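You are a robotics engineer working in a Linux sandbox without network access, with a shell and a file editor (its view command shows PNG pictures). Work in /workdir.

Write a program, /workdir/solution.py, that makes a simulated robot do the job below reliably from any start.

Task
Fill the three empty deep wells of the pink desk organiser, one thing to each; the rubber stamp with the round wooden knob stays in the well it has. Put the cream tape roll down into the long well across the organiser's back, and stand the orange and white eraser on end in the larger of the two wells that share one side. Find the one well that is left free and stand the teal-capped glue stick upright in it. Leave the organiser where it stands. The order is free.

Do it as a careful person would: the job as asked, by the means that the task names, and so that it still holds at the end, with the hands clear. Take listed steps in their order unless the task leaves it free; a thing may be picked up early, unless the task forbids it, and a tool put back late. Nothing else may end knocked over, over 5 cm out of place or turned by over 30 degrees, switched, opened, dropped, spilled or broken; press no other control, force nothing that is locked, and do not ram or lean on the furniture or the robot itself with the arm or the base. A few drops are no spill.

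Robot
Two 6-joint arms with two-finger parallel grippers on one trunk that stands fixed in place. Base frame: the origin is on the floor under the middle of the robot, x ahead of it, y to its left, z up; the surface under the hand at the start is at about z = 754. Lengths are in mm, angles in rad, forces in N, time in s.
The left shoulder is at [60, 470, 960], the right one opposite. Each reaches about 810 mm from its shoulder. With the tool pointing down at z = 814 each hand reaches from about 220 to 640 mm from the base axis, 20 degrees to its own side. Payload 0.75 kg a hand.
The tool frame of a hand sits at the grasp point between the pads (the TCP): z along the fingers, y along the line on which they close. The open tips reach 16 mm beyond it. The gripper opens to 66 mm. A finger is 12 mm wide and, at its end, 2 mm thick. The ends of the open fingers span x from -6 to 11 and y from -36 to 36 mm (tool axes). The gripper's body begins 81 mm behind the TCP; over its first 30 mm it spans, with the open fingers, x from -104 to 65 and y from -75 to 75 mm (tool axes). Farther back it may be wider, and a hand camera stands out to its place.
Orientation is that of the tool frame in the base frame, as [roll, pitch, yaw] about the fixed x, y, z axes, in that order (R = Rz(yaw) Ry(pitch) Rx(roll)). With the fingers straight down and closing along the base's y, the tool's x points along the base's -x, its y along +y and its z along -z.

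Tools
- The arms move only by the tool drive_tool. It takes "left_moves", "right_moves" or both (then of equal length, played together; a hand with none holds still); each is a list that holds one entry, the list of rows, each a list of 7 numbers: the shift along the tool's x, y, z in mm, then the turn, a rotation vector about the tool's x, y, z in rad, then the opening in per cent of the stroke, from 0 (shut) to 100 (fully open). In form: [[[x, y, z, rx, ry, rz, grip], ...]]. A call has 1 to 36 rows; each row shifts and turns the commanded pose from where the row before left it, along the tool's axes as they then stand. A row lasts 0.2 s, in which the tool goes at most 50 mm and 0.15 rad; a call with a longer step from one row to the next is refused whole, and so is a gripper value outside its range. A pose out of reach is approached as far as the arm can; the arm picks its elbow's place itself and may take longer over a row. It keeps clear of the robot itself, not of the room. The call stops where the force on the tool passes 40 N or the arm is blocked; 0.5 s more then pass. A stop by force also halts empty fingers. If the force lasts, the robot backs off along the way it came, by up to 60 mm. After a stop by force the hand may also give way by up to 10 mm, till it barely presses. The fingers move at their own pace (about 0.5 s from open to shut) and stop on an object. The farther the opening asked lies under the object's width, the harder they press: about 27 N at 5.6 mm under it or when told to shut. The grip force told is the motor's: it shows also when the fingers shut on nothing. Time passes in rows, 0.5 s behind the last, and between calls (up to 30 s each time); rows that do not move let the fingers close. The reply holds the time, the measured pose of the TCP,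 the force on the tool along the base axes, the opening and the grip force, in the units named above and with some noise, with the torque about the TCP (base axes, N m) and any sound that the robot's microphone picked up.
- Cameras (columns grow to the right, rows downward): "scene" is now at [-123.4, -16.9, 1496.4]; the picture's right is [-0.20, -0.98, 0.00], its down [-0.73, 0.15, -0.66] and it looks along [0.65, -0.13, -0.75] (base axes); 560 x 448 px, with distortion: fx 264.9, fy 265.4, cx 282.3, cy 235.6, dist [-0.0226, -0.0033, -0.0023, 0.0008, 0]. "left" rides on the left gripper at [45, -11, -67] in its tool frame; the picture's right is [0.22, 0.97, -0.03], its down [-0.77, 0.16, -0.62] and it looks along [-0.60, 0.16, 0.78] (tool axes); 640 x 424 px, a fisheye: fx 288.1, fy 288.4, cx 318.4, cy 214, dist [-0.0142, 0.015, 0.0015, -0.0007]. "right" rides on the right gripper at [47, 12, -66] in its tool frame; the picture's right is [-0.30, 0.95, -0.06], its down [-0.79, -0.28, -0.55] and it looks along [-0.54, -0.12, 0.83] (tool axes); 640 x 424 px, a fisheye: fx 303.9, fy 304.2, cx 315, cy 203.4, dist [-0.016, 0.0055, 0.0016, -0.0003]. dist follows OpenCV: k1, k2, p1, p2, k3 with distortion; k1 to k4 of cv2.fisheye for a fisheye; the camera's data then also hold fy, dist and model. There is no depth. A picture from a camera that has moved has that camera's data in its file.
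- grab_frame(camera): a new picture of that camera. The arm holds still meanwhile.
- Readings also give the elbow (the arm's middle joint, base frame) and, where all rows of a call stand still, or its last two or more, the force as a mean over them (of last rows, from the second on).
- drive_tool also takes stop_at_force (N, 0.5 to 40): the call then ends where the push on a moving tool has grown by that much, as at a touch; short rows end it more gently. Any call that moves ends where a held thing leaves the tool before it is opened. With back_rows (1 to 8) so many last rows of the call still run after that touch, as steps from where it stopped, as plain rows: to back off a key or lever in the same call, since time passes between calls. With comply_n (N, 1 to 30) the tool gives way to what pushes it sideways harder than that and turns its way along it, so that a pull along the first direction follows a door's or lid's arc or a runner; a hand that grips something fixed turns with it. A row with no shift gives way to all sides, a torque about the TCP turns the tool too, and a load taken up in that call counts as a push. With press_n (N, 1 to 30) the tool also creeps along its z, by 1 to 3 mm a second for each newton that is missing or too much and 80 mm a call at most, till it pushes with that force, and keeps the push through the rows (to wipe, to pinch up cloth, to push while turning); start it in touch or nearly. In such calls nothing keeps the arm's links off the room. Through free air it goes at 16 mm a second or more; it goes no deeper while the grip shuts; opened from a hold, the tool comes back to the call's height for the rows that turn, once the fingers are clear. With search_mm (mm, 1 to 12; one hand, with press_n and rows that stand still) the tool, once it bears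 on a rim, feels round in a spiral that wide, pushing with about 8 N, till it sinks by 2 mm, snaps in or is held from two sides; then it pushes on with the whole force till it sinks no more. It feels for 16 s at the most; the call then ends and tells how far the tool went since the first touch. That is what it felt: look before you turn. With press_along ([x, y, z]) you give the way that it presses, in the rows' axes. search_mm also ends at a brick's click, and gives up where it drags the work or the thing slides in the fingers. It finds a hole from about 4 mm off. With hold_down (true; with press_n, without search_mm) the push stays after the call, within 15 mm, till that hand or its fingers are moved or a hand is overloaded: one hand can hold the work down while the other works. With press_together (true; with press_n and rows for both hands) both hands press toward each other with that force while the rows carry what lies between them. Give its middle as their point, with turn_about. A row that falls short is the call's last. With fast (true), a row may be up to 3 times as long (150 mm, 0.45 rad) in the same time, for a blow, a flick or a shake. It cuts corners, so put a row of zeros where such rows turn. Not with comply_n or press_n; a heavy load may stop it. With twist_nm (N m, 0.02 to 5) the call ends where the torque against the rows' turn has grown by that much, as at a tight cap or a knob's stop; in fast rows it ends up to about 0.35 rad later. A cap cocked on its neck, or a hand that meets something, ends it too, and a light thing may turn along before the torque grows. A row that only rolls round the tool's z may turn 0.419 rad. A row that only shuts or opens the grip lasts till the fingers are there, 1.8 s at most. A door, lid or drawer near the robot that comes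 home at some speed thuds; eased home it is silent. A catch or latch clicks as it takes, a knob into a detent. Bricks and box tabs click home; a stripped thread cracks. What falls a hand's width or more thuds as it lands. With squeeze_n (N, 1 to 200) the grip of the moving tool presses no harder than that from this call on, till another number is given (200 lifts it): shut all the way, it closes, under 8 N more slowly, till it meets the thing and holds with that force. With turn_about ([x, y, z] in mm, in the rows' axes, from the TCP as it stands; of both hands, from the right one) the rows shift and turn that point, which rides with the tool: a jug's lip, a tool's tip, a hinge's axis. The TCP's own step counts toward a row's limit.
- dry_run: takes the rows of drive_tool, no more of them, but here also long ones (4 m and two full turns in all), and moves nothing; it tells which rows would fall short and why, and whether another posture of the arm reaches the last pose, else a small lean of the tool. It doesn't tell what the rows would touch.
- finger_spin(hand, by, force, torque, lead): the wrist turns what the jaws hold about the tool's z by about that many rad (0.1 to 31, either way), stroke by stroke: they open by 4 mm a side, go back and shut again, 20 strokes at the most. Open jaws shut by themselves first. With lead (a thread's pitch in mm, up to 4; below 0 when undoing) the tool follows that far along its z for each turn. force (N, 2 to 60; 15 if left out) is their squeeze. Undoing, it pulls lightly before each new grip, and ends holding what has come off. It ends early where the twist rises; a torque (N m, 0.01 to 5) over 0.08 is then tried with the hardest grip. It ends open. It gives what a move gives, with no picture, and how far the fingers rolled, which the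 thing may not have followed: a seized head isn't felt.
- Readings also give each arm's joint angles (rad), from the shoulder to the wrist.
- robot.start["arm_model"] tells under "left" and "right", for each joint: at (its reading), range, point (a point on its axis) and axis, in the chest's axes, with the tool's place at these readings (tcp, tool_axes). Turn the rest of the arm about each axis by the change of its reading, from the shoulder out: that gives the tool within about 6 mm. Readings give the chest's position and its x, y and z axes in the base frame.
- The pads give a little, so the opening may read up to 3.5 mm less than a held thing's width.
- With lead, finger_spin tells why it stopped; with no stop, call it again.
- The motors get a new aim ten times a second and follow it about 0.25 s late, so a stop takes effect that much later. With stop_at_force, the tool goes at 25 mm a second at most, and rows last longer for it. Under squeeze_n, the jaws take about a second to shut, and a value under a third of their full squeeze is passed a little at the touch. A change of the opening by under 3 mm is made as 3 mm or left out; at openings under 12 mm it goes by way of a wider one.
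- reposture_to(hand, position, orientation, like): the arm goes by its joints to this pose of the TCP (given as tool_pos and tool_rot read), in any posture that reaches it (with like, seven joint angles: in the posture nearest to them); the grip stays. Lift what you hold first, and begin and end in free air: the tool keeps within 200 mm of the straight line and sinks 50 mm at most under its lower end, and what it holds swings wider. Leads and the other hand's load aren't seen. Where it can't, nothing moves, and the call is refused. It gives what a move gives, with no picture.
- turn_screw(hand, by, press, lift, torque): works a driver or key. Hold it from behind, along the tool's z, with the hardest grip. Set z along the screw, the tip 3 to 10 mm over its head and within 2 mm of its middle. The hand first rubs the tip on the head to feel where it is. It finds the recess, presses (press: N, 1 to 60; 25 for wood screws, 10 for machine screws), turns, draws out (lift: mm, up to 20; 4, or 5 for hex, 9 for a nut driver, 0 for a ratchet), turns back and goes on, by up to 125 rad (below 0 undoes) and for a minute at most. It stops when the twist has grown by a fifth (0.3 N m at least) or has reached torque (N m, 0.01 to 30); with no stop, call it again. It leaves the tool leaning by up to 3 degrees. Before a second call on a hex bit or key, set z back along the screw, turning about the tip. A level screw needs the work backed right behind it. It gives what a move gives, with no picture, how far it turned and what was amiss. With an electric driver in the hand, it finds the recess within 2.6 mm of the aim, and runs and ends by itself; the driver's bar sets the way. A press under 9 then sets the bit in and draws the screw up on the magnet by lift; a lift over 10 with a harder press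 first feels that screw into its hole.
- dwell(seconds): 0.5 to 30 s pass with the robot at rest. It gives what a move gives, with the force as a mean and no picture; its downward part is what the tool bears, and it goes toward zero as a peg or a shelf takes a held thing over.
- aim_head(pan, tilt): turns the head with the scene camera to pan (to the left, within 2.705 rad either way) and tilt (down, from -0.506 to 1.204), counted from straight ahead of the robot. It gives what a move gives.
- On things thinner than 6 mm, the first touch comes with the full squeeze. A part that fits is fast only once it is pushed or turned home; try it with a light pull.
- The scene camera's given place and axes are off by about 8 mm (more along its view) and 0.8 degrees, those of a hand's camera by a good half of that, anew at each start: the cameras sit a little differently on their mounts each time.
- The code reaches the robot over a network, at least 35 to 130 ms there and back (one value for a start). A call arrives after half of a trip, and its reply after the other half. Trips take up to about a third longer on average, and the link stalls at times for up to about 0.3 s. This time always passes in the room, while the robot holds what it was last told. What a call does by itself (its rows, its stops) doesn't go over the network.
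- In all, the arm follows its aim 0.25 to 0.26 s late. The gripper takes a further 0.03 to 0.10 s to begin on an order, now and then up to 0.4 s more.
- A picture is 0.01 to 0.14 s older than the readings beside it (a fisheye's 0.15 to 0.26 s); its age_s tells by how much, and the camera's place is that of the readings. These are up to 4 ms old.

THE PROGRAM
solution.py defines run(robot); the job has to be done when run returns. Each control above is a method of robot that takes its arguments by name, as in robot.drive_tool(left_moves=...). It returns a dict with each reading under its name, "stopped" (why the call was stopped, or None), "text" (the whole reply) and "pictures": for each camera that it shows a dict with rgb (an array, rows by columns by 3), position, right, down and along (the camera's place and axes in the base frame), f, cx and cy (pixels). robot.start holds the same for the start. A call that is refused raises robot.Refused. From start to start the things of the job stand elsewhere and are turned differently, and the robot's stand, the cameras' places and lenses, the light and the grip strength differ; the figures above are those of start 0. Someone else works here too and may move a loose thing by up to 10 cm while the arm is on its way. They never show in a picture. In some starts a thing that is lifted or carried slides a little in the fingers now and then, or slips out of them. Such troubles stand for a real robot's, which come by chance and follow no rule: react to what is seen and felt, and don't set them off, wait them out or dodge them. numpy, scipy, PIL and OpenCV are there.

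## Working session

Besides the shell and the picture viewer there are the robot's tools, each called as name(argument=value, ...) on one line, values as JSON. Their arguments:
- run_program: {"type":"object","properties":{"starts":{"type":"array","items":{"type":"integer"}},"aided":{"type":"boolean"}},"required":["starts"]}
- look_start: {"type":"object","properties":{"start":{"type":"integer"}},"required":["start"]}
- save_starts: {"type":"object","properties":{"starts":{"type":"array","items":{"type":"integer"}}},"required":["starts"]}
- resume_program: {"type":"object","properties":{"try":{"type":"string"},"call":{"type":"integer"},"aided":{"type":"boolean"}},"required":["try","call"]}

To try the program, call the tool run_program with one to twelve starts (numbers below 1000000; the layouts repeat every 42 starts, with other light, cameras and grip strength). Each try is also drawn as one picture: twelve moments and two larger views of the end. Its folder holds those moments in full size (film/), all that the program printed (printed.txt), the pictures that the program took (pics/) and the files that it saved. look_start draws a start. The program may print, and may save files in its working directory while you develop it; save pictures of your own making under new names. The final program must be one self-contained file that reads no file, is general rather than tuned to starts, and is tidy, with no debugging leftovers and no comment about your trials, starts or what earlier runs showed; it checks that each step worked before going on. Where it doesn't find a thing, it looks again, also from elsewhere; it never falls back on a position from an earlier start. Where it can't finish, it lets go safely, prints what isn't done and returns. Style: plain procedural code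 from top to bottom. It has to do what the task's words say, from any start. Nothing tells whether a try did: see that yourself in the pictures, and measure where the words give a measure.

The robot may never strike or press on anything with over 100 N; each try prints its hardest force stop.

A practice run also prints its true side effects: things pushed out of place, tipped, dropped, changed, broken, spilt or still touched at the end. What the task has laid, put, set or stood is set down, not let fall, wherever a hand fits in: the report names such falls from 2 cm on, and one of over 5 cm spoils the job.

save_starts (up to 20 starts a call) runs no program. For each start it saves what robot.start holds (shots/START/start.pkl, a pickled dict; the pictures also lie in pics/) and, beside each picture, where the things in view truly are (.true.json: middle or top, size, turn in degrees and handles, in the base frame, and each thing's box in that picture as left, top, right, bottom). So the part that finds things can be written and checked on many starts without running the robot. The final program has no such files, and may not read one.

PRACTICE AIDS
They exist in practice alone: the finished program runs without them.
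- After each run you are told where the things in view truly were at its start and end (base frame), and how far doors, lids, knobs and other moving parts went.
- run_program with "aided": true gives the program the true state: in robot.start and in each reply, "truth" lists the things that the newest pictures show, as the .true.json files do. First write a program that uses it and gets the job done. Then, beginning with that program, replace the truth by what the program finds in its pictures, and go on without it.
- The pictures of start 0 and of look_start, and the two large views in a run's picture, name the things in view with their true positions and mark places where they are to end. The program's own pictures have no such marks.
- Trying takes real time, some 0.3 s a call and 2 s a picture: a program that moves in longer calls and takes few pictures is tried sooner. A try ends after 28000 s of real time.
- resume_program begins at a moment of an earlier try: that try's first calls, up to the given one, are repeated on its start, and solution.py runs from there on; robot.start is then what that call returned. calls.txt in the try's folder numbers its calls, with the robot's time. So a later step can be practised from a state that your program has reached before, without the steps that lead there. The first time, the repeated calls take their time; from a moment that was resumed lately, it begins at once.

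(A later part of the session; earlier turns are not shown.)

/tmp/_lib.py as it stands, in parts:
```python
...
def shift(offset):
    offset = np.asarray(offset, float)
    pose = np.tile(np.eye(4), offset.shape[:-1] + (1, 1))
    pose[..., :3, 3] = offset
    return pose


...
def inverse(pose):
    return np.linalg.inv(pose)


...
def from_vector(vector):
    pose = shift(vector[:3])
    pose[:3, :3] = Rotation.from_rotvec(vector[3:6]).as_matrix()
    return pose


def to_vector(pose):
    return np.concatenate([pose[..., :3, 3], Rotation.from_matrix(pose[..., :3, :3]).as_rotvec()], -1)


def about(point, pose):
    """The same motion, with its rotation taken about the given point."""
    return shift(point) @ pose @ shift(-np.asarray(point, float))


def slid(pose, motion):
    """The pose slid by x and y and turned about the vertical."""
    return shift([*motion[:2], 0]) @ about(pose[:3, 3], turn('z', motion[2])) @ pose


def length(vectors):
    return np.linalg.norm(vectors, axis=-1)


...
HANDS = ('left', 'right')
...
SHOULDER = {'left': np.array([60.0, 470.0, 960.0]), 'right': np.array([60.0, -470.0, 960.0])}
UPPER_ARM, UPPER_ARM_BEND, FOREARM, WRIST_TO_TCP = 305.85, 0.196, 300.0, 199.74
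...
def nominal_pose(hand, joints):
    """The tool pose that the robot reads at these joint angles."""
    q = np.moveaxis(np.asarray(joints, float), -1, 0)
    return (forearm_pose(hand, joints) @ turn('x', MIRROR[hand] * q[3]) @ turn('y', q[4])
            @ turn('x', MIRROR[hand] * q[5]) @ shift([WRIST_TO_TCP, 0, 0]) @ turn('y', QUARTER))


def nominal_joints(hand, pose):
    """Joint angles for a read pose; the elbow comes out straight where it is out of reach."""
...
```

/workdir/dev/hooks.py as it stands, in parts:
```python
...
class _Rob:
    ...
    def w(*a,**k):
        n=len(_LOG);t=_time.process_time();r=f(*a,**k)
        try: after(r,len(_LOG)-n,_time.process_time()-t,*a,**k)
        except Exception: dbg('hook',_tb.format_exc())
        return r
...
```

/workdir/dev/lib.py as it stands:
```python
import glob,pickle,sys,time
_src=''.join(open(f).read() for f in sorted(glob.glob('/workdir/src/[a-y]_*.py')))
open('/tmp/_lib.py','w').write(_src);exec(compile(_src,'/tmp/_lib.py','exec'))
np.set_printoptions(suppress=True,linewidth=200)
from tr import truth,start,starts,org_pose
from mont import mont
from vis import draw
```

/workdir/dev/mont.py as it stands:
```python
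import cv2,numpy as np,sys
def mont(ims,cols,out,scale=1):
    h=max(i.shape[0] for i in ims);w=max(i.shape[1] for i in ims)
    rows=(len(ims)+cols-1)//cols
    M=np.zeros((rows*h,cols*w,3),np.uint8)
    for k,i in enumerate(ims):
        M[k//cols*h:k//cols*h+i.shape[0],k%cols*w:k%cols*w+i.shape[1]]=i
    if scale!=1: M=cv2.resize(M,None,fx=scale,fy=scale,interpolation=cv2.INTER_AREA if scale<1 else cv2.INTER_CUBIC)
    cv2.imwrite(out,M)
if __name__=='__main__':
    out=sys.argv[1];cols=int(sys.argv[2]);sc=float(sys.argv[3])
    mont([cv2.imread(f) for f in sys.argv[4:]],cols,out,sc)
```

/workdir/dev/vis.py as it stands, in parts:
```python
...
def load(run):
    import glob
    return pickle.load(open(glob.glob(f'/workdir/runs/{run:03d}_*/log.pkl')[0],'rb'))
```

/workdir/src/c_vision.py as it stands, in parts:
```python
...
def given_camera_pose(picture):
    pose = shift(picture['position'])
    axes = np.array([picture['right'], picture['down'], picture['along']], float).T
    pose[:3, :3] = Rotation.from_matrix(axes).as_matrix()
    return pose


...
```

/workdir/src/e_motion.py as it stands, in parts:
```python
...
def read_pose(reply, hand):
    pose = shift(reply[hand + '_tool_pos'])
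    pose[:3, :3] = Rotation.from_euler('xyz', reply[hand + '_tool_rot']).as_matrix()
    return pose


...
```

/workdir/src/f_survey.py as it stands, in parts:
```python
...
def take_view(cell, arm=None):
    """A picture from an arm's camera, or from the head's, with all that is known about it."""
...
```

```bash
cd /workdir; for d in runs/009_*; do echo == $d; grep '^\[' $d/debug.txt | cut -c1-230; done
```

```text
== runs/009_start18
[4] seen glue stick [228.5  89.  802.5] up [ 0. -0.  1.] yaw 89 vs truth [-0.2 -2.6 -0.5] 0.3s
[4] seen tape roll [320.4 127.9 762. ] up [ 0. -0.  1.] yaw 27 vs truth [ 0.7 -2.7 -0. ] 0.3s
[4] seen eraser [ 273.1 -171.6  759.8] up [-0.  1.  0.] yaw 158 vs truth [ 1.4 -1.2 -0.2] 0.3s
[4] divider [-465.9  412.6] 2.5
[18] calibrated left views 7 res mm [0.5 0.9 1.7 0.7 1.4 0.9 0.8] mrad [ 4.5  7.4 12.   3.3 14.1  9.   4.1] err [  0.    3.3   2.5 -44.3 -23.1  32.8  -0.   -0.    0. ] mount [-1.2  1.9  0.4] 1.3s
[18] seen glue stick [226.8 101.9 793.6] up [0. 0. 1.] yaw -41 vs truth [-2.9 -1.7 -0.5] 0.3s
[18] seen tape roll [319.4 141.3 753.1] up [0. 0. 1.] yaw -31 vs truth [-1.3 -1.4  0. ] 0.3s
[18] seen eraser [ 271.4 -162.1  750.9] up [-0.  1.  0.] yaw 158 vs truth [-1.2 -3.8 -0.2] 0.3s
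[22] divider [468.3 410. ] -2.5
[24] seen glue stick [227.2 100.4 793.6] up [-0.  0.  1.] yaw -179 vs truth [-2.5 -3.3 -0.5] 0.0s
[31] glide left calls 7 err [ 0.4 -0.7  1.9] [ 1.3  3.4 -6.2] F [-9.6, 10.8, -4.2] z 268.2
[38] glide left calls 7 err [-0.2  0.2  0.8] [ 1.1 -0.7  3.1] F [-2.3, 1.0, -7.8] z 258.2
[45] glide left calls 7 err [ 0.  -0.4  0.7] [1.9 4.  0.8] F [14.1, -16.4, 5.0] z 283.2
[47] seen tape roll [319.2 141.1 753.1] up [0. 0. 1.] yaw -137 vs truth [-1.5 -1.6  0. ] 0.0s
[50] glide left calls 3 err [0.5 0.1 0.1] [-4.5  0.1 -2.1] F [13.2, -13.1, 2.1] z 216.0
[52] glide left calls 2 err [-0.  -0.5 -0.1] [ 2.8 -1.7  2.9] F [12.5, -8.9, -1.5] z 206.0
[59] glide left calls 7 err [ 0.1  0.1 -1.5] [ 0.7 -1.6 -4.6] F [-9.9, 8.9, -3.4] z 231.0
[70] STOPPED time_s: 149.8
[70] Traceback (most recent call last):
[70] cpu 4.66613159
== runs/009_start22
[8] not seen glue stick
[8] seen tape roll [150.  737.8 762. ] up [-0. -0.  1.] yaw 155 vs truth  0.3s
[8] seen eraser [428.1 749.4 759.8] up [ 0.  1. -0.] yaw 26 vs truth  0.3s
[8] divider [-464.9  419. ] 2.0
[42] Traceback (most recent call last):
[42] cpu 3.888584799
== runs/009_start27
[4] seen glue stick [292.2  88.5 802.5] up [-0.  0.  1.] yaw -15 vs truth [ 4.8 -3.2  0.5] 0.3s
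[4] seen tape roll [448.8 -74.2 762. ] up [ 0. -0.  1.] yaw -2 vs truth [2.4 0.2 0. ] 0.3s
[4] seen eraser [ 363.1 -145.8  759.8] up [0. 1. 0.] yaw 48 vs truth [ 2.8 -0.5 -0.2] 0.3s
[4] divider [468.4 412.5] -2.5
[21] calibrated left views 7 res mm [1.5 0.4 1.2 2.5 0.8 1.4 0.8] mrad [ 6.4  5.1  3.1  9.4  6.  13.6  1.5] err [ -0.   12.2 -10.6   5.8   4.5  37.3   0.    0.   -0. ] mount [-2.1  0.4 -4.1] 1.2s
[21] seen glue stick [297.6  70.1 783.1] up [0. 0. 1.] yaw 75 vs truth [-3.3  1.2  0.5] 0.2s
[21] seen tape roll [457.3 -97.2 742.6] up [-0.  0.  1.] yaw 152 vs truth [-2.5 -0.2  0. ] 0.2s
[21] seen eraser [ 369.  -170.5  740.4] up [-0.  1.  0.] yaw 48 vs truth [-4.8 -2.5 -0.2] 0.2s
[21] Traceback (most recent call last):
[21] cpu 2.45990406
== runs/009_start3
[4] seen glue stick [352.2  83.7 802.5] up [ 0. -0.  1.] yaw 52 vs truth [ 5.2  4.2 -0.5] 0.2s
[4] seen tape roll [316.1 -32.3 762. ] up [-0.  0.  1.] yaw -152 vs truth [8.2 8.2 0. ] 0.2s
[4] seen eraser [ 427.8 -202.9  759.8] up [-0.  1.  0.] yaw -144 vs truth [-0.1 10.6 -0.2] 0.2s
[4] divider [-452.9  -19.5] -4.5
[20] calibrated left views 7 res mm [1.3 0.7 3.2 0.4 1.3 1.4 1. ] mrad [ 6.   7.2 18.9  4.9 16.1  6.2  7.8] err [ -0.   10.1  -7.  -36.1 -52.9 -49.6   0.   -0.   -0. ] mount [ 2.5 -0.2 -3.2] 1.1s
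[20] seen glue stick [390.1  82.3 787.9] up [ 0. -0.  1.] yaw 15 vs truth [ 0.4  2.5 -0.5] 0.2s
[20] seen tape roll [351.9 -36.2 747.4] up [ 0. -0.  1.] yaw -28 vs truth [1.2 3.9 0. ] 0.2s
[20] seen eraser [ 475.9 -210.7  745.2] up [-0.  1.  0.] yaw 178 vs truth [ 5.2  2.4 -0.2] 0.2s
[24] divider [469.3 342. ] -3.5
[26] seen glue stick [390.8  78.4 787.9] up [ 0. -0.  1.] yaw 117 vs truth [ 1.1 -1.5 -0.5] 0.0s
[28] glide left calls 2 err [0.3 0.3 0.1] [ 1.   2.9 -7.3] F [2.4, -3.6, 6.4] z 216.1
[35] glide left calls 7 err [-0.5  0.3 -0.8] [0.2 1.  2.6] F [9.6, -11.4, -1.2] z 206.1
[37] glide left calls 2 err [-0.3  0.4 -0.5] [ 1.9 -0.1  0.1] F [-1.2, 1.7, -8.8] z 231.1
[39] seen tape roll [354.  -41.1 747.4] up [-0.  0.  1.] yaw -123 vs truth [ 3.3 -0.9  0. ] 0.1s
[46] glide left calls 7 err [0.9 0.9 0.4] [ 3.1  2.9 -4.6] F [-7.4, 12.4, -2.0] z 208.3
[53] glide left calls 7 err [-0.2  0.1  0.2] [-2.2  1.4 -2.2] F [6.0, -9.7, -3.4] z 198.3
[60] glide left calls 7 err [ 1.   0.2 -0.5] [ 0.7 -0.7 -2. ] F [11.2, -19.8, 0.9] z 223.3
[60] Traceback (most recent call last):
[60] cpu 3.305376727
```

```bash
cd /workdir/dev && cat >> lib.py <<'E'
def getlog(run,s=None):
    f=glob.glob(f'/workdir/runs/{run:03d}_start{"*" if s is None else s}/log.pkl')[0]
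    return pickle.load(open(f,'rb'))
class Replay:
    def __init__(s,rep): s.rep=rep
    def __getattr__(s,n): return lambda **k:s.rep
def getview(D,n,cell=None):
    """view of call n (1-based)"""
    c=cell or dict([c for k,c in D['cells'] if k==n][0]);name,k,rep=D['log'][n-1];c['robot']=Replay(rep)
    arm=None if k['camera']=='scene' else c['arms'][HANDS.index(k['camera'])]
    if arm and cell: arm['opening']=[c for k,c in D['cells'] if k==n][0]['arms'][HANDS.index(arm['hand'])]['opening']
    return c,arm,take_view(c,arm)
def pic(D,n): return D['log'][n-1][2]['pictures'][D['log'][n-1][1]['camera']]
def pics(D): return [k for k,c in D['cells']]
E
cat > t.py <<'E'
from lib import *
D=getlog(9,18)
print(D['log'][-1][2]['text'])
rows=np.array(D['log'][-1][1]['right_moves'][0]);print(length(rows[:,:3]).round(),length(rows[:,3:6]).round(2))
print([e[2]['right_joint angles'] for e in D['log'][-4:] if e[0]=='drive_tool'])
for s,rng in ((18,range(24,46)),(3,range(39,54))):
  D=getlog(9,s);P=read_pose(D['start'],'left');prev=None
  for i,(n,k,r) in enumerate(D['log']):
    if 'left_moves' in k:
        for row in k['left_moves'][0]: P=P@from_vector(row[:6])
        c=nominal_joints('left',P)*1000;q=nominal_joints('left',read_pose(r,'left'))*1000
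        if i in rng: print(i,'dc',(c-prev[0]).round(1),'dq',(q-prev[1]).round(1),'lag',(q-c).round(),(np.delete(r['left_joint angles'],2)*1000-q).round())
        prev=c,q
D=getlog(9,22)
mont([pic(D,n)['rgb'][...,::-1] for n in pics(D)[:12]],4,'m1.png',0.65)
E
python3 t.py
```

```text
time_s: 149.8
left_tool_pos: [267.1, 406.9, 1134.8]
left_tool_rot: [-3.102, 0.089, -3.14]
left_force: [1.5, 0.6, 3.1]
left_torque: [0.0, 0.37, -0.04]
left_grip_width: 66.1
left_grasp_force: 0.0
left_joint angles: [0.283, -0.499, 0.0, 1.794, 0.014, 1.751, 0.284]
left_elbow: [-28.0, 495.9, 1251.7]
right_tool_pos: [365.3, 50.0, 977.5]
right_tool_rot: [2.883, 0.061, 2.34]
right_force: [-10.7, -21.0, -7.9]
right_torque: [0.27, -0.23, 0.01]
right_grip_width: 66.1
right_grasp_force: 0.2
right_joint angles: [1.084, 0.829, 0.0, 0.569, -0.136, 1.515, 1.869]
right_elbow: [182.0, -239.1, 1118.9]
right joints allow a turn about the tool's z of: [1.047, -4.887]
chest position: [0.3, -0.0, 959.7]
chest axes: [[1.0, 0.0, 0.0], [0.0, 1.0, 0.0], [0.0, 0.0, 1.0]]
head pan, tilt: [0.07, 0.949]
stops so far: 1, the hardest at 40 N
stopped in row 19 (right hand): the force on the tool passed its limit at 40 N (the readings are from after the stop); the commanded pose is now the measured one
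[16.  6.  9. 11. 11. 10. 10. 10.  9.  9.  9.  9. 10. 10. 10. 11. 11. 12. 13. 13. 14. 14. 11.  8.  4.  0.] [0.03 0.05 0.08 0.11 0.11 0.1  0.1  0.1  0.1  0.1  0.1  0.1  0.1  0.1  0.1  0.1  0.1  0.1  0.1  0.11 0.11 0.11 0.08 0.05 0.03 0.  ]
[[0.55, 0.922, 0.0, 0.571, 0.799, 1.646, 0.028], [1.084, 0.829, 0.0, 0.569, -0.136, 1.515, 1.869]]
24 dc [ -0.   36.   42.    5.7 -49.3 -16.6] dq [  2.9   4.2  32.9   2.7 -37.9 -12.9] lag [  4. -12.  -6.  -6.   3.   8.] [ 0.  0.  1. -0.  0. -2.]
25 dc [-6.9  1.8  9.1  1.1 -7.4 -3.6] dq [ -6.7   1.9  13.2   1.9 -11.4 -12.2] lag [  4. -12.  -2.  -5.  -1.  -0.] [-0.  0. -1. -0. -1. -2.]
26 dc [  4.8  -0.  -12.1   0.    8.1  14.6] dq [-0.3 -0.1  0.4  0.8 -0.3  7. ] lag [ -1. -12.  10.  -4. -10.  -8.] [ 0.  0. -1. -1. -1.  1.]
27 dc [ 4.2 -0.  -4.5 -5.6  4.3  1.6] dq [ 2.4 -0.2 -0.7 -2.5  1.6  4.7] lag [ -2. -13.  14.  -1. -12.  -4.] [-0.  0. -0.  2. -2.  0.]
28 dc [  1.8  -0.   -3.7   2.9   2.7 -10.4] dq [ 5.9  0.1  1.2 -1.9  4.5 -0.8] lag [  2. -12.  19.  -6. -11.   5.] [ 1.  0. -1.  0. -1. -1.]
29 dc [-8.4 -0.1 -4.9  4.5 -7.  -2.3] dq [-3.1 -0.8 -3.7  3.7  0.7 -7.3] lag [  7. -13.  20.  -7.  -3.   0.] [ 0.  1. -1. -0. -1. -1.]
30 dc [-1.   1.  -1.2 -4.1 -2.4 12.8] dq [-1.   0.6 -6.5 -0.1 -0.4 12.8] lag [  7. -14.  15.  -3.  -1.   0.] [-1.  1.  1. -0. -0. -2.]
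31 dc [  0.1   5.8  42.    5.5 -31.8 -20.5] dq [ -2.    1.5  32.4   1.4 -34.8 -16.9] lag [  5. -18.   5.  -7.  -4.   4.] [ 0.  0. -1.  2. -1. -1.]
32 dc [ 7.   4.2 -0.  -0.   8.2 -2. ] dq [ 1.1  6.5  0.8  2.9  1.3 -3.5] lag [ -1. -15.   6.  -4. -11.   2.] [-1. -0. -1.  0.  0. -1.]
33 dc [  0.9 -32.3 -12.   -7.2   1.7   3. ] dq [ 2.5 -0.1 -8.7 -7.1 13.1  2.5] lag [ 1. 17.  9. -4.  1.  2.] [-1. -0.  0.  0. -2. -0.]
34 dc [ -6.8  -2.1  11.8   5.8 -16.6  -1.5] dq [ -1.6   0.9  -0.3  -1.4 -12.2  -0.1] lag [  6.  20.  -3. -11.   5.   3.] [-1. -1.  3.  2. -1. -2.]
35 dc [ 0.  -2.9  7.4  6.2  3.6 -1.3] dq [-1.2 -2.1  9.6  9.8 -2.2 -1.3] lag [ 5. 20. -1. -7. -1.  3.] [ 0.  1. -0. -1. -1. -1.]
36 dc [  5.8  -0.9 -12.7  -8.8   5.1  -0. ] dq [ 3.7 -1.3  0.4 -5.1  3.2  1.5] lag [ 2. 20. 12. -4. -3.  4.] [ 1.  0. -1.  1.  0. -0.]
37 dc [-5.5 -0.  -2.7  5.5 -0.  -1.1] dq [-1.8 -1.  -3.7 -0.2  1.7 -2.4] lag [ 6. 19. 11. -9. -1.  3.] [ 0.  1. -1.  1. -1. -0.]
38 dc [ -0.7 -10.  -67.3 -10.4  73.2  30.1] dq [ -2.3  -9.4 -60.   -2.3  68.6  24. ] lag [ 5. 20. 19. -1. -6. -3.] [-0.  1.  0. -0.  0. -1.]
39 dc [ 5.5 -0.  -7.3 -2.9  4.6  4.9] dq [ 0.8 -2.6 -9.  -2.6  5.5  6.9] lag [-0. 17. 17. -1. -5. -1.] [-1. -1.  0.  2. -0. -3.]
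40 dc [ 0.8 33.6 12.1 -0.  -4.1 -3.1] dq [ 1.6  0.5  2.9 -2.1 -5.9  0.6] lag [  1. -16.   8.  -3.  -7.   3.] [ 0. -1.  1. -1. -1.  0.]
41 dc [ 0.   1.4 -9.3  7.   6.6 -2.6] dq [ 3.4  2.9 -4.4  0.3  9.3 -0.8] lag [  4. -15.  13. -10.  -4.   4.] [ 1. -0.  2.  1. -2. -1.]
42 dc [ -8.8 -34.3   9.4   1.5  -4.8  -1.8] dq [-8.  -0.4  0.4  3.8  0.4 -4.1] lag [ 5. 19.  4. -7.  1.  2.] [-0.  0.  1.  0. -2. -1.]
43 dc [ 5.3 -1.1  2.8 -7.5 -4.7  5.6] dq [ 0.  -0.8  1.1 -1.5 -2.1  1.1] lag [-0. 20.  2. -2.  4. -2.] [-0.  1.  0.  1.  0. -2.]
44 dc [ 3.7 -0.   1.6  0.  -2.6  1.3] dq [ 3.9 -2.3  2.6  0.5 -5.9  0.7] lag [-0. 17.  3. -1.  1. -3.] [-1.  1. -0.  0.  1. -1.]
45 dc [-143.9   40.6  154.9  -35.  -160.1 -354.4] dq [-140.4    4.   164.6  -32.7 -169.3 -350.4] lag [  3. -19.  13.   1.  -9.   1.] [ 0.  0. -1. -0.  0. -1.]
39 dc [  0.   11.9  32.1  -6.1 -43.3   9.2] dq [  0.8  14.8  17.9   0.3 -40.9   5.9] lag [ -1. -11. -10.   3.  10.  -8.] [-0.  0.  0. -1. -1.  0.]
40 dc [ -0.  -35.3  14.2  -5.3  -2.4   3.2] dq [  2.2  -1.1  19.4 -12.9  -9.1  15.5] lag [ 1. 23. -5. -5.  3.  5.] [-1.  1. -1.  0.  0. -2.]
41 dc [ -7.6  -1.9 -15.3   8.7  11.9 -19.4] dq [ -4.6   1.5  -3.4   7.5   7.1 -19.1] lag [ 4. 26.  7. -6. -2.  5.] [ 0. -0.  2. -2. -2. -0.]
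42 dc [ 5.  -3.4 -1.7 -0.  -0.   8.5] dq [ 1.  -4.9  0.7 -1.   1.9  2.5] lag [-0. 25.  9. -7.  0. -1.] [ 1. -0. -0.  1. -1. -1.]
43 dc [ 0.  35.5 -2.4  1.  -7.1  4.3] dq [-0.1  0.5 -1.6  7.9 -9.   2.3] lag [ -0. -10.  10.  -0.  -2.  -3.] [ 1. -1.  1. -2.  0. -0.]
44 dc [ 0.   1.  -0.8 -8.1  6.7  1.9] dq [ 0.1 -1.5  2.7 -8.7 -2.  -0.1] lag [ -0. -13.  13.  -1. -11.  -5.] [ 1.  1. -1. -1.  2.  0.]
45 dc [ 0.   2.5 -3.5  1.8  8.8  2. ] dq [-0.   1.3 -2.4 -3.   9.3  8.6] lag [ -0. -14.  14.  -6. -10.   2.] [ 1.  0. -1. -1. -1.  0.]
46 dc [  0.7  10.2  29.1   1.2 -34.   -1.3] dq [  0.5   8.5  13.1   2.1 -21.    2.5] lag [ -0. -15.  -2.  -5.   3.   5.] [ 1.  1. -2.  0.  0. -0.]
47 dc [-0.   1.8  5.6 -3.4 -7.8 -6.8] dq [ 0.6  7.5 -2.4 -3.5 -2.3 -1.9] lag [  0. -10. -10.  -5.   9.  10.] [ 0. -1.  0.  1. -2. -2.]
48 dc [  0.  -40.3   8.    4.2  -5.5  -0.9] dq [-0.1 -1.7 10.4 -0.8 -8.7 -5.4] lag [ -0.  29.  -7. -10.   5.   6.] [ 0.  0. -3. -0.  2.  0.]
49 dc [ -0.   -3.9 -12.8   3.4   8.3  10.1] dq [ 0.4 -6.3  2.6  3.8  0.9  7.7] lag [ 0. 26.  8. -9. -2.  3.] [-0. -0. -1.  1. -1. -2.]
50 dc [ 0.  40.2 -5.  -0.   2.3 -6.3] dq [ -0.3   4.7  -8.7   6.    6.5 -12.9] lag [ 0. -9.  4. -3.  2. -3.] [ 0.  1.  0. -0. -0.  0.]
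51 dc [  0.  -38.4  14.1 -10.7  -9.5   9.7] dq [ -1.1   0.2   5.4 -10.4  -7.4  10.9] lag [-1. 30. -4. -3.  4. -2.] [ 1.  1.  2. -2. -2. -1.]
52 dc [ -0.   -2.5 -10.7   5.1   5.8  -1.2] dq [ 0.7 -4.8  2.   4.3 -0.8  1. ] lag [-0. 27.  8. -4. -2.  0.] [ 1. -1. -0. -1.  1.  1.]
53 dc [  0.  -18.7 -55.6   8.2  75.6 -17.8] dq [  1.5 -20.7 -50.5   7.1  76.4 -15. ] lag [ 1. 25. 13. -5. -2.  3.] [-1. -1. -1. -1. -0. -0.]
```

View /workdir/dev/m1.png

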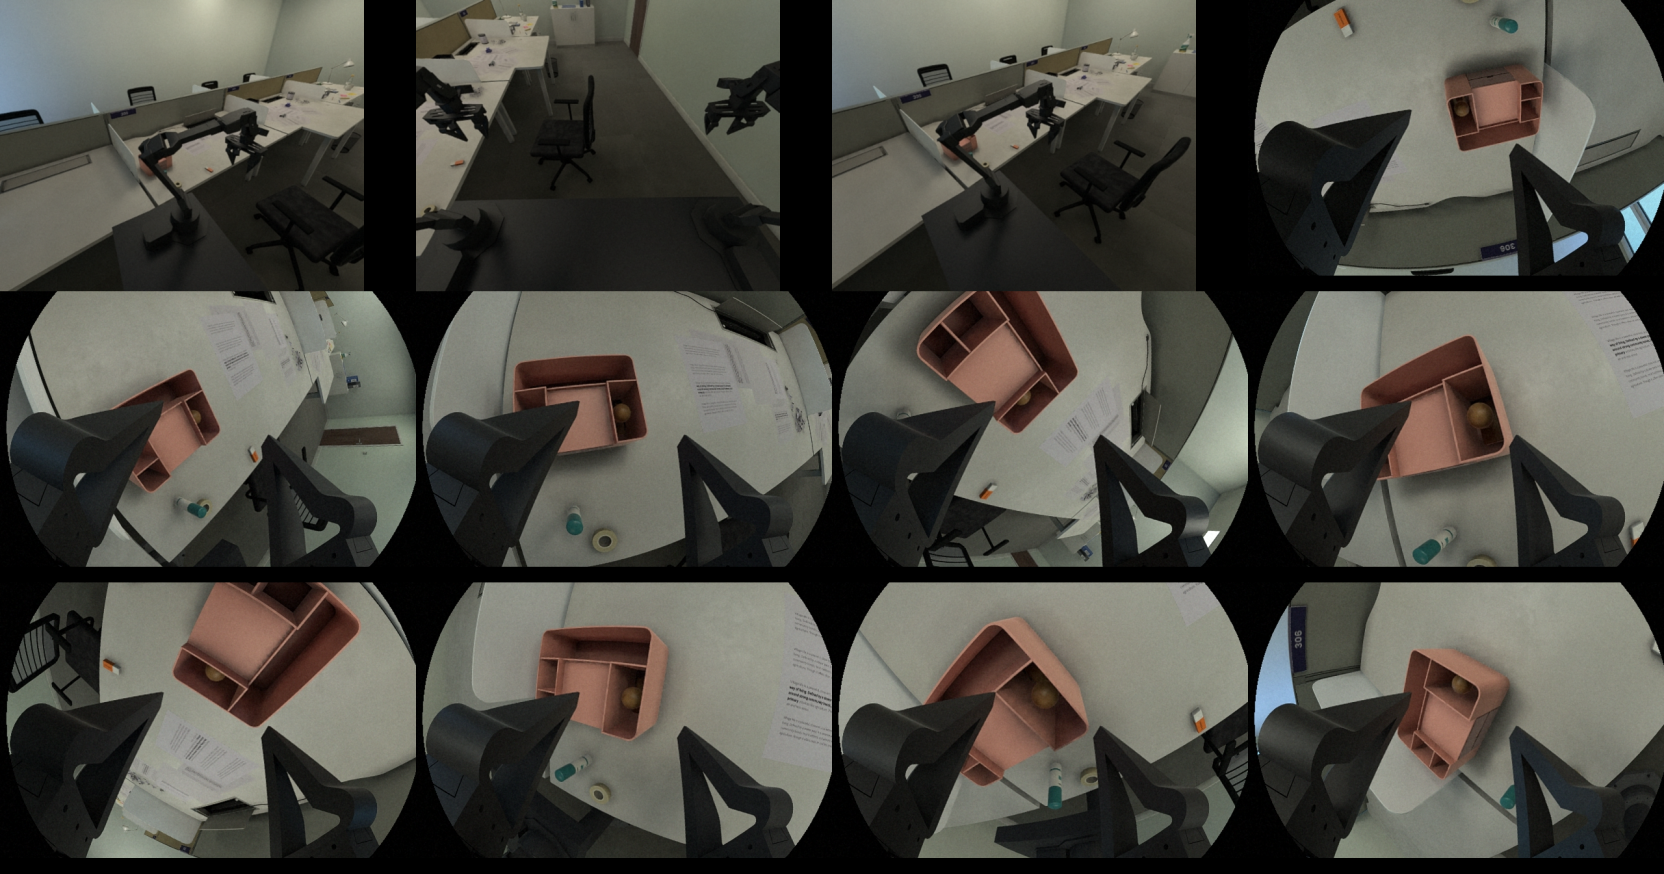

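```bash
cd /workdir/dev && cat > t.py <<'E'
from lib import *
D=getlog(9,22)
R=[r for n,k,r in D['log'] if 'left_moves' in k][2:]
for key in ('right_tool_pos','right_tool_rot','right_joint angles'): print(key,np.std(np.unwrap([r[key] for r in R],axis=0),0).round(4))
# camera vs tool reading
D=getlog(9,3);E=[]
for i,(n,k,r) in enumerate(D['log']):
    if n=='grab_frame' and k['camera']=='left': E.append(to_vector(inverse(read_pose(D['log'][i-1][2],'left'))@given_camera_pose(r['pictures']['left'])))
print((np.array(E)-np.mean(E,0)).std(0)*[1,1,1,1000,1000,1000]);print(r.keys(),D['log'][3][2].keys(),pic(D,6)['position'],pic(D,6)['right'])
F=[]
for f in glob.glob('../runs/00[589]_*/log.pkl'):
    L=pickle.load(open(f,'rb'))
    M=[(e[1],e[3]) for e in L if e[0]=='move'] if isinstance(L,list) else [(h,r) for n,k,r in L['log'] for h in HANDS if h+'_moves' in k]
    F+=[(r[h+'_joint angles'][3],length(np.array(r[h+'_force']))) for h,r in M]
F=np.array(F)
for a,b in ((.2,.5),(.5,.6),(.6,.7),(.7,.8),(.8,.9),(.9,1.1),(1.1,1.4),(1.4,3)):
    f=F[(F[:,0]>=a)&(F[:,0]<b),1]
    if len(f): print(a,b,len(f),np.percentile(f,[50,90,100]).round())
E
python3 t.py
cat > t2.py <<'E'
from lib import *
def tq(h,q):
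    def U(q):
        T=nominal_pose(h,q);w=T[:3,3]-T[:3,2]*WRIST_TO_TCP;el=UPPER_ARM*np.cos(q[1]+UPPER_ARM_BEND)+960
        return 9.81e-3*(0.8*(960+.7*(el-960))+0.75*(el+w[2])/2+0.9*(w[2]+T[2,2]*95-T[2,0]*5))
    return np.array([(U(q+1e-4*e)-U(q))/1e-4 for e in np.eye(6)])
sets={'off':[*range(6)],'+sag':[*range(6),7,8,9,10],'+play':[*range(6),15,16,17],'+base':[*range(6),27,28],'+mountrot':[*range(6),33,34],'+mount':[*range(6),*range(30,35)],'+scale':[*range(6),*range(18,24)],'+sag+play':[*range(6),7,8,9,10,15,16,17],'+sag+mount':[*range(6),7,8,9,10,*range(30,35)],'all':[*range(6),7,8,9,10,15,16,17,27,28,*range(30,35)]}
for s in (3,18,27):
    c=getlog(9,s)['cell'];arm=c['arms'][0];h='left';TQ=[tq(h,q) for q,_ in arm['sightings']]
    print(s,'q3',[round(q[3],1) for q,_ in arm['sightings']])
    for name,use in sets.items():
        def f(y):
            x=np.zeros(36);x[use]=y[4:];O=shift([0,0,y[3]])@slid(c['organiser'],y);out=[]
            for (q,seen),t in zip(arm['sightings'],TQ):
                P=about(SHOULDER[h],from_vector(x[24:30]))@nominal_pose(h,q+x[:6]+x[6:12]*t+x[12:18]*np.tanh(t/[1,1,1,.05,.05,.005])+x[18:24]*q)@from_vector(x[30:36]*[100,100,100,1,1,1])
                out.append(to_vector(inverse(P)@O@inverse(arm['mount']@seen))*[1,1,1,200,200,200])
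            return np.r_[np.concatenate(out),y[4:]*10]
        r=least_squares(f,np.zeros(4+len(use)));e=r.fun[:-len(use)].reshape(-1,6)
        print('  ',name,np.sqrt((e[:,:3]**2).sum(1).mean()).round(2),(np.sqrt((e[:,3:]**2).sum(1).mean())*5).round(1),'dz',r.x[3].round(1),(r.x[4:]*1000).round())
E
python3 t2.py
```

```text
right_tool_pos [0.0582 0.0235 0.0424]
right_tool_rot [0.0002 0.     0.    ]
right_joint angles [0.     0.     0.     0.0003 0.     0.     0.    ]
[0.14308957 0.16916471 0.16506088 1.01061672 0.99930891 0.45216148]
dict_keys(['stopped', 'text', 'time_s', 'left_tool_pos', 'left_tool_rot', 'left_force', 'left_torque', 'left_grip_width', 'left_grasp_force', 'left_joint angles', 'left_elbow', 'right_tool_pos', 'right_tool_rot', 'right_force', 'right_torque', 'right_grip_width', 'right_grasp_force', 'right_joint angles', 'right_elbow', "left joints allow a turn about the tool's z of", 'chest position', 'chest axes', 'head pan, tilt', 'truth', 'pictures']) dict_keys(['stopped', 'text', 'taken', 'truth', 'pictures']) [ 351.2  256.1 1128.1] [-0.15    0.8492 -0.5063]
0.2 0.5 1 [27. 27. 27.]
0.5 0.6 17 [31. 35. 36.]
0.6 0.7 21 [25. 32. 35.]
0.7 0.8 14 [25. 33. 35.]
0.8 0.9 23 [24. 30. 33.]
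0.9 1.1 44 [16. 24. 27.]
1.1 1.4 74 [14. 24. 26.]
1.4 3 166 [14. 20. 24.]
3 q3 [np.float64(0.4), np.float64(-1.2), np.float64(-0.7), np.float64(-0.6), np.float64(0.8), np.float64(0.8), np.float64(0.2)]
   off 1.49 10.7 dz 0.4 [ -0.   6.  -3. -35. -52. -50.]
   +sag 1.71 7.6 dz 1.0 [ -0.  -1.   1. -35. -52. -50.  -0.  -0. -15.   0.]
   +play 1.57 9.1 dz 0.4 [  0.   5.  -1. -35. -52. -50.  -3.  -1.  -2.]
   +base 1.2 6.9 dz -0.3 [ -0. -18.  -6. -37. -51. -52.  11.  25.]
   +mountrot 1.55 8.2 dz 0.2 [  0.   6.  -3. -35. -53. -49.   5.  -5.]
   +mount 1.08 8.2 dz -0.8 [ -0.   8.  -5. -35. -54. -49.  -7.  10.   9.   5.  -5.]
   +scale 1.23 8.4 dz -1.0 [  0.  12.   1. -36. -54. -51.  -8.  -6.  -4. -10.  -1.   1.]
   +sag+play 1.57 6.6 dz 0.9 [ -0.   2.   1. -37. -50. -49.   0.  -1. -32.  63.   8. -12.  -3.]
   +sag+mount 1.18 5.1 dz -2.5 [ -0.   7. -23. -34. -55. -50.   0.  -5. -14.  -1.  -8.   9.  23.   5.  -4.]
   all 0.92 3.1 dz -0.9 [ -0.  -6.   1. -38. -51. -51.   0.   2. -22.  41.   8.  -8.  -3.   5.  17.  -1.   8.   5.   4.  -2.]
18 q3 [np.float64(0.4), np.float64(-1.3), np.float64(-0.7), np.float64(-0.6), np.float64(0.8), np.float64(1.0), np.float64(-0.1)]
   off 1.0 8.6 dz -1.2 [ -0.   2.   3. -45. -23.  33.]
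   +sag 1.32 6.3 dz -1.1 [ -0.   1.   9. -45. -22.  34.   0.   1.  -9.   0.]
   +play 1.21 6.7 dz -1.2 [  0.   0.   5. -45. -22.  34.  -3.  -0.  -3.]
   +base 0.81 5.7 dz -1.7 [  0. -18.   2. -44. -22.  35.  17.  14.]
   +mountrot 0.98 6.7 dz -1.1 [  0.   1.   3. -44. -23.  34.   5.  -3.]
   +mount 0.57 6.8 dz -2.6 [  0.   3.   3. -44. -24.  33.  -0.   5.  13.   4.  -4.]
   +scale 0.9 5.8 dz -3.6 [ -0.  13.   1. -45. -24.  32. -10.  -7.  -3.  -6.  -2.   1.]
   +sag+play 1.28 6.1 dz -1.2 [  0.   1.   6. -44. -22.  34.   0.   0. -11.  11.   1.  -1.  -3.]
   +sag+mount 0.75 4.4 dz -3.9 [ -0.   3.   8. -44. -25.  33.   0.   1. -12.  -5.  -1.   4.  23.   3.  -3.]
   all 0.5 3.1 dz -2.3 [  0. -15.  -1. -45. -22.  36.   0.   0.  12. -21.  -2.   2.  -3.  19.  16.  -1.   4.   1.   4.  -3.]
27 q3 [np.float64(0.3), np.float64(-0.8), np.float64(0.3), np.float64(-0.6), np.float64(0.7), np.float64(-0.3), np.float64(0.7)]
   off 1.38 7.2 dz -0.5 [ -0.  14. -13.   6.   6.  38.]
   +sag 1.38 5.9 dz -1.1 [ 0. 23. 19.  8.  7. 36.  1.  8. -6.  6.]
   +play 1.44 6.3 dz -0.1 [ -0.  12. -11.   7.   3.  37.  -2.  -3.  -2.]
   +base 0.99 5.5 dz -0.7 [ -0. -11.  -8.   4.   5.  28.   9.  23.]
   +mountrot 1.36 5.9 dz -0.5 [ -0.  14. -13.   5.   6.  39.   4.  -0.]
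   +mount 1.1 6.1 dz -1.4 [ -0.  13. -12.   5.   5.  41.  -8.  -1.  14.   5.  -0.]
   +scale 1.16 6.1 dz -2.9 [ -0.  25. -10.   7.   0.  36.  -8.  -8.  -5.  -6.   1.   1.]
   +sag+play 1.36 5.9 dz -1.0 [-0. 23. 17.  7.  4. 36.  1.  7. -0.  6. -2. -4. -1.]
   +sag+mount 1.06 4.0 dz -4.3 [  0.  28.   7.   6.   1.  39.   1.   5. -10.  -9. -10.  -0.  30.   5.   0.]
   all 0.54 3.5 dz -2.3 [-0.  2. -1.  3.  1. 31.  1.  3.  5. -7. -1. -1. -1. 12. 24. -8. -1.  8.  4.  0.]
```

```bash
cd /workdir/dev && sed -i 's|out.append(to_vector(inverse(P)@O@inverse(arm\[.mount.\]@seen))\*\[1,1,1,200,200,200\])|out.append(to_vector(about([0,0,-100],inverse(O)@P@arm["mount"]@seen))*[1,1,1,100,100,200])|; s|print(.  .,name,.*|print("  ",name,np.sqrt((e**2).mean(0)).round(2)*[1,1,1,10,10,5],"dz",r.x[3].round(1),(r.x[4:]*1000).round())\n        if name=="off": print(np.c_[e*[1,1,1,10,10,5],[inverse(sn)[:3,3] for q,sn in arm["sightings"]]].round(1))|' t2.py && python3 t2.py
```

```text
3 q3 [np.float64(0.4), np.float64(-1.2), np.float64(-0.7), np.float64(-0.6), np.float64(0.8), np.float64(0.8), np.float64(0.2)]
   off [1.04 0.86 0.71 7.6  7.1  2.6 ] dz 0.1 [  0.  15. -13. -34. -52. -53.]
[[  -0.1   -0.9    1.     3.7    3.1   -2.9 -206.2 -186.7  384.7]
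 [   0.4   -0.3    0.4    4.6    4.3   -3.7  -10.4 -152.   253. ]
 [  -2.3   -0.3    0.4   15.9    4.4    1.1  -70.7 -273.5  365.8]
 [  -0.2   -0.7   -1.1   -0.4    5.    -1.    12.9 -143.6  272.7]
 [   1.    -0.1    0.6   -9.2  -14.3    3.4  -54.9   47.8  288. ]
 [   0.5    0.5   -0.8    3.8   -6.9   -0.3 -144.     8.3  281.8]
 [   0.8    1.8   -0.4    4.1   -5.7    3.5 -147.2   82.7  424.3]]
   +sag [0.79 0.86 0.61 6.1  5.7  3.1 ] dz -0.6 [ -0.  16.  11. -34. -53. -50.   0.   6.  -7. -15.]
   +play [0.7  0.75 0.73 7.   7.   2.25] dz -1.2 [ -0.  19. -17. -34. -53. -52.   0.  -3.  -2.]
   +base [0.96 1.   0.62 4.8  4.9  2.75] dz -0.8 [  0.  -6.  -9. -36. -52. -53.   7.  17.]
   +mountrot [0.6  0.32 0.88 7.   4.3  2.35] dz 1.0 [ -0.  12. -11. -35. -52. -46.   3.  -5.]
   +mount [0.57 0.43 0.83 6.5  4.   2.5 ] dz 1.4 [ -0.  12. -11. -35. -51. -46.  -0.   6.  -7.   5.  -5.]
   +scale [0.78 0.76 0.61 6.5  4.4  2.95] dz -0.6 [  0.  13.   2. -35. -50. -52.  -4.  -6.  -7.  -8.  -4.   1.]
   +sag+play [0.55 0.51 0.57 6.   5.   2.15] dz -0.3 [  0.  19.  11. -36. -50. -50.   1.   6. -22.  40.   7. -10.  -3.]
   +sag+mount [0.55 0.51 0.66 4.2  3.   3.1 ] dz -2.0 [ -0.  17. -18. -35. -54. -47.   0.  -2.  -8.  -4.  -5.   5.  16.   4.  -4.]
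   all [0.51 0.29 0.6  1.4  2.5  1.8 ] dz -1.8 [  0.  -9. -10. -38. -51. -49.   1.   0. -10.  26.   7.  -5.  -3.  13.  27.  -2.   7.   3.   3.  -3.]
18 q3 [np.float64(0.4), np.float64(-1.3), np.float64(-0.7), np.float64(-0.6), np.float64(0.8), np.float64(1.0), np.float64(-0.1)]
   off [0.41 0.3  0.25 3.8  6.9  3.8 ] dz -0.6 [  0.   3.   1. -44. -23.  33.]
[[   0.2   -0.4   -0.3    1.2   -2.4   -4.  -139.8 -166.8  380. ]
 [   0.1    0.     0.     5.    -5.2   -4.7  -43.  -120.7  292. ]
 [  -1.    -0.2    0.4    7.2    8.2    2.5   41.7 -204.3  362.7]
 [   0.    -0.     0.2   -0.2    1.5   -1.6   67.9 -126.8  237.9]
 [   0.    -0.    -0.2   -3.7  -12.3    5.8  -85.7  108.9  269.4]
 [   0.4    0.6    0.1    2.8   -8.4    4.1 -187.7  -35.6  308.2]
 [   0.2    0.1   -0.2   -0.     2.2   -2.1   94.9  -34.7  317.2]]
   +sag [0.38 0.34 0.24 3.   5.5  3.25] dz -1.2 [ -0.   1.   7. -44. -23.  34.  -0.   1.  -7.  -1.]
   +play [0.37 0.33 0.21 2.9  6.3  2.55] dz -1.3 [ -0.   3.   3. -44. -23.  32.  -2.  -0.  -3.]
   +base [0.36 0.39 0.21 2.6  4.   3.35] dz -1.6 [  0. -15.   3. -44. -23.  36.  14.  10.]
   +mountrot [0.35 0.19 0.25 3.7  5.9  2.6 ] dz -0.4 [  0.   3.   1. -44. -23.  35.   1.  -3.]
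   +mount [0.2  0.17 0.14 3.7  5.6  2.1 ] dz 0.2 [ -0.   2.   2. -44. -23.  34.   7.   7.  -4.   4.  -5.]
   +scale [0.25 0.22 0.22 2.7  5.1  2.75] dz -2.9 [ -0.  11.  -0. -44. -21.  34.  -4.  -4.  -2.  -4.  -3.  -0.]
   +sag+play [0.33 0.35 0.22 2.7  5.7  2.55] dz -1.2 [  0.   0.   5. -44. -23.  33.  -0.   0.  -7.   5.   0.  -1.  -3.]
   +sag+mount [0.19 0.17 0.16 2.6  4.2  2.2 ] dz -1.3 [  0.  -2. -10. -44. -24.  33.  -0.  -4.  -7.   2.   5.   7.   8.   3.  -5.]
   all [0.16 0.11 0.18 1.5  2.9  1.55] dz -1.0 [ -0. -16.  -5. -44. -22.  35.  -0.  -2.   8. -15.  -2.   2.  -3.  13.  11.   1.   7.  -4.   4.  -4.]
27 q3 [np.float64(0.3), np.float64(-0.8), np.float64(0.3), np.float64(-0.6), np.float64(0.7), np.float64(-0.3), np.float64(0.7)]
   off [0.58 0.5  1.03 5.9  7.1  1.6 ] dz 1.4 [-0.  7. -4.  6.  4. 30.]
[[  -0.    -0.3    0.4    8.9    4.7    1.4  -84.  -276.2  402. ]
 [   0.3    0.1    0.2    3.4    3.5   -3.5  -49.2 -131.7  287.8]
 [   0.6    0.8    0.6    3.9    1.     1.1 -241.3  -74.5  344.4]
 [  -0.2   -0.5   -2.5   -1.2   14.7    0.8   47.9 -148.1  249.2]
 [   0.4    0.2    0.1    0.4   -0.9   -0.4 -129.   -34.   265.4]
 [  -1.3    0.4    0.6   11.3   10.1    1.3 -109.9 -214.4  357.1]
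 [   0.2   -0.7    0.5    3.2    1.6   -0.8 -150.8 -177.9  393.1]]
   +sag [0.39 0.51 0.86 4.4  6.5  1.3 ] dz -0.0 [ 0. 19. 18.  7.  4. 29.  1.  6. -6. -3.]
   +play [0.39 0.5  1.01 5.2  6.6  1.5 ] dz 1.9 [-0.  4. -2.  6.  3. 30. -2. -3. -0.]
   +base [0.46 0.3  0.77 4.8  3.7  1.15] dz 2.2 [  0. -22.   5.   3.   4.  19.   5.  26.]
   +mountrot [0.53 0.19 0.73 6.   3.7  1.15] dz 3.2 [ 0.  1.  1.  4.  4. 42.  6. -3.]
   +mount [0.35 0.26 0.66 5.2  3.6  1.45] dz 5.4 [  0.  -2.   2.   3.   6.  43.  -6.  -3. -20.   6.  -1.]
   +scale [0.36 0.4  0.88 5.1  5.9  1.25] dz 1.8 [-0.  8.  8.  7.  8. 30. -1. -8. -8. -6. -4.  0.]
   +sag+play [0.33 0.53 0.86 4.4  6.4  1.3 ] dz -0.2 [-0. 20. 19.  7.  1. 30.  1.  7. -1. -6. -2. -1.  0.]
   +sag+mount [0.18 0.3  0.32 3.5  2.8  0.95] dz 0.7 [ -0.  15.  10.   5.   4.  42.   1.   3.  -8.  -3. -10.  -3.   9.   5.  -0.]
   all [0.17 0.29 0.34 2.   2.8  0.7 ] dz 1.5 [ -0.   2.   9.   4.   3.  34.   1.   2.  -5.   4.   0.  -3.  -1.   2.  11. -11.  -1.   2.   4.   1.]
```

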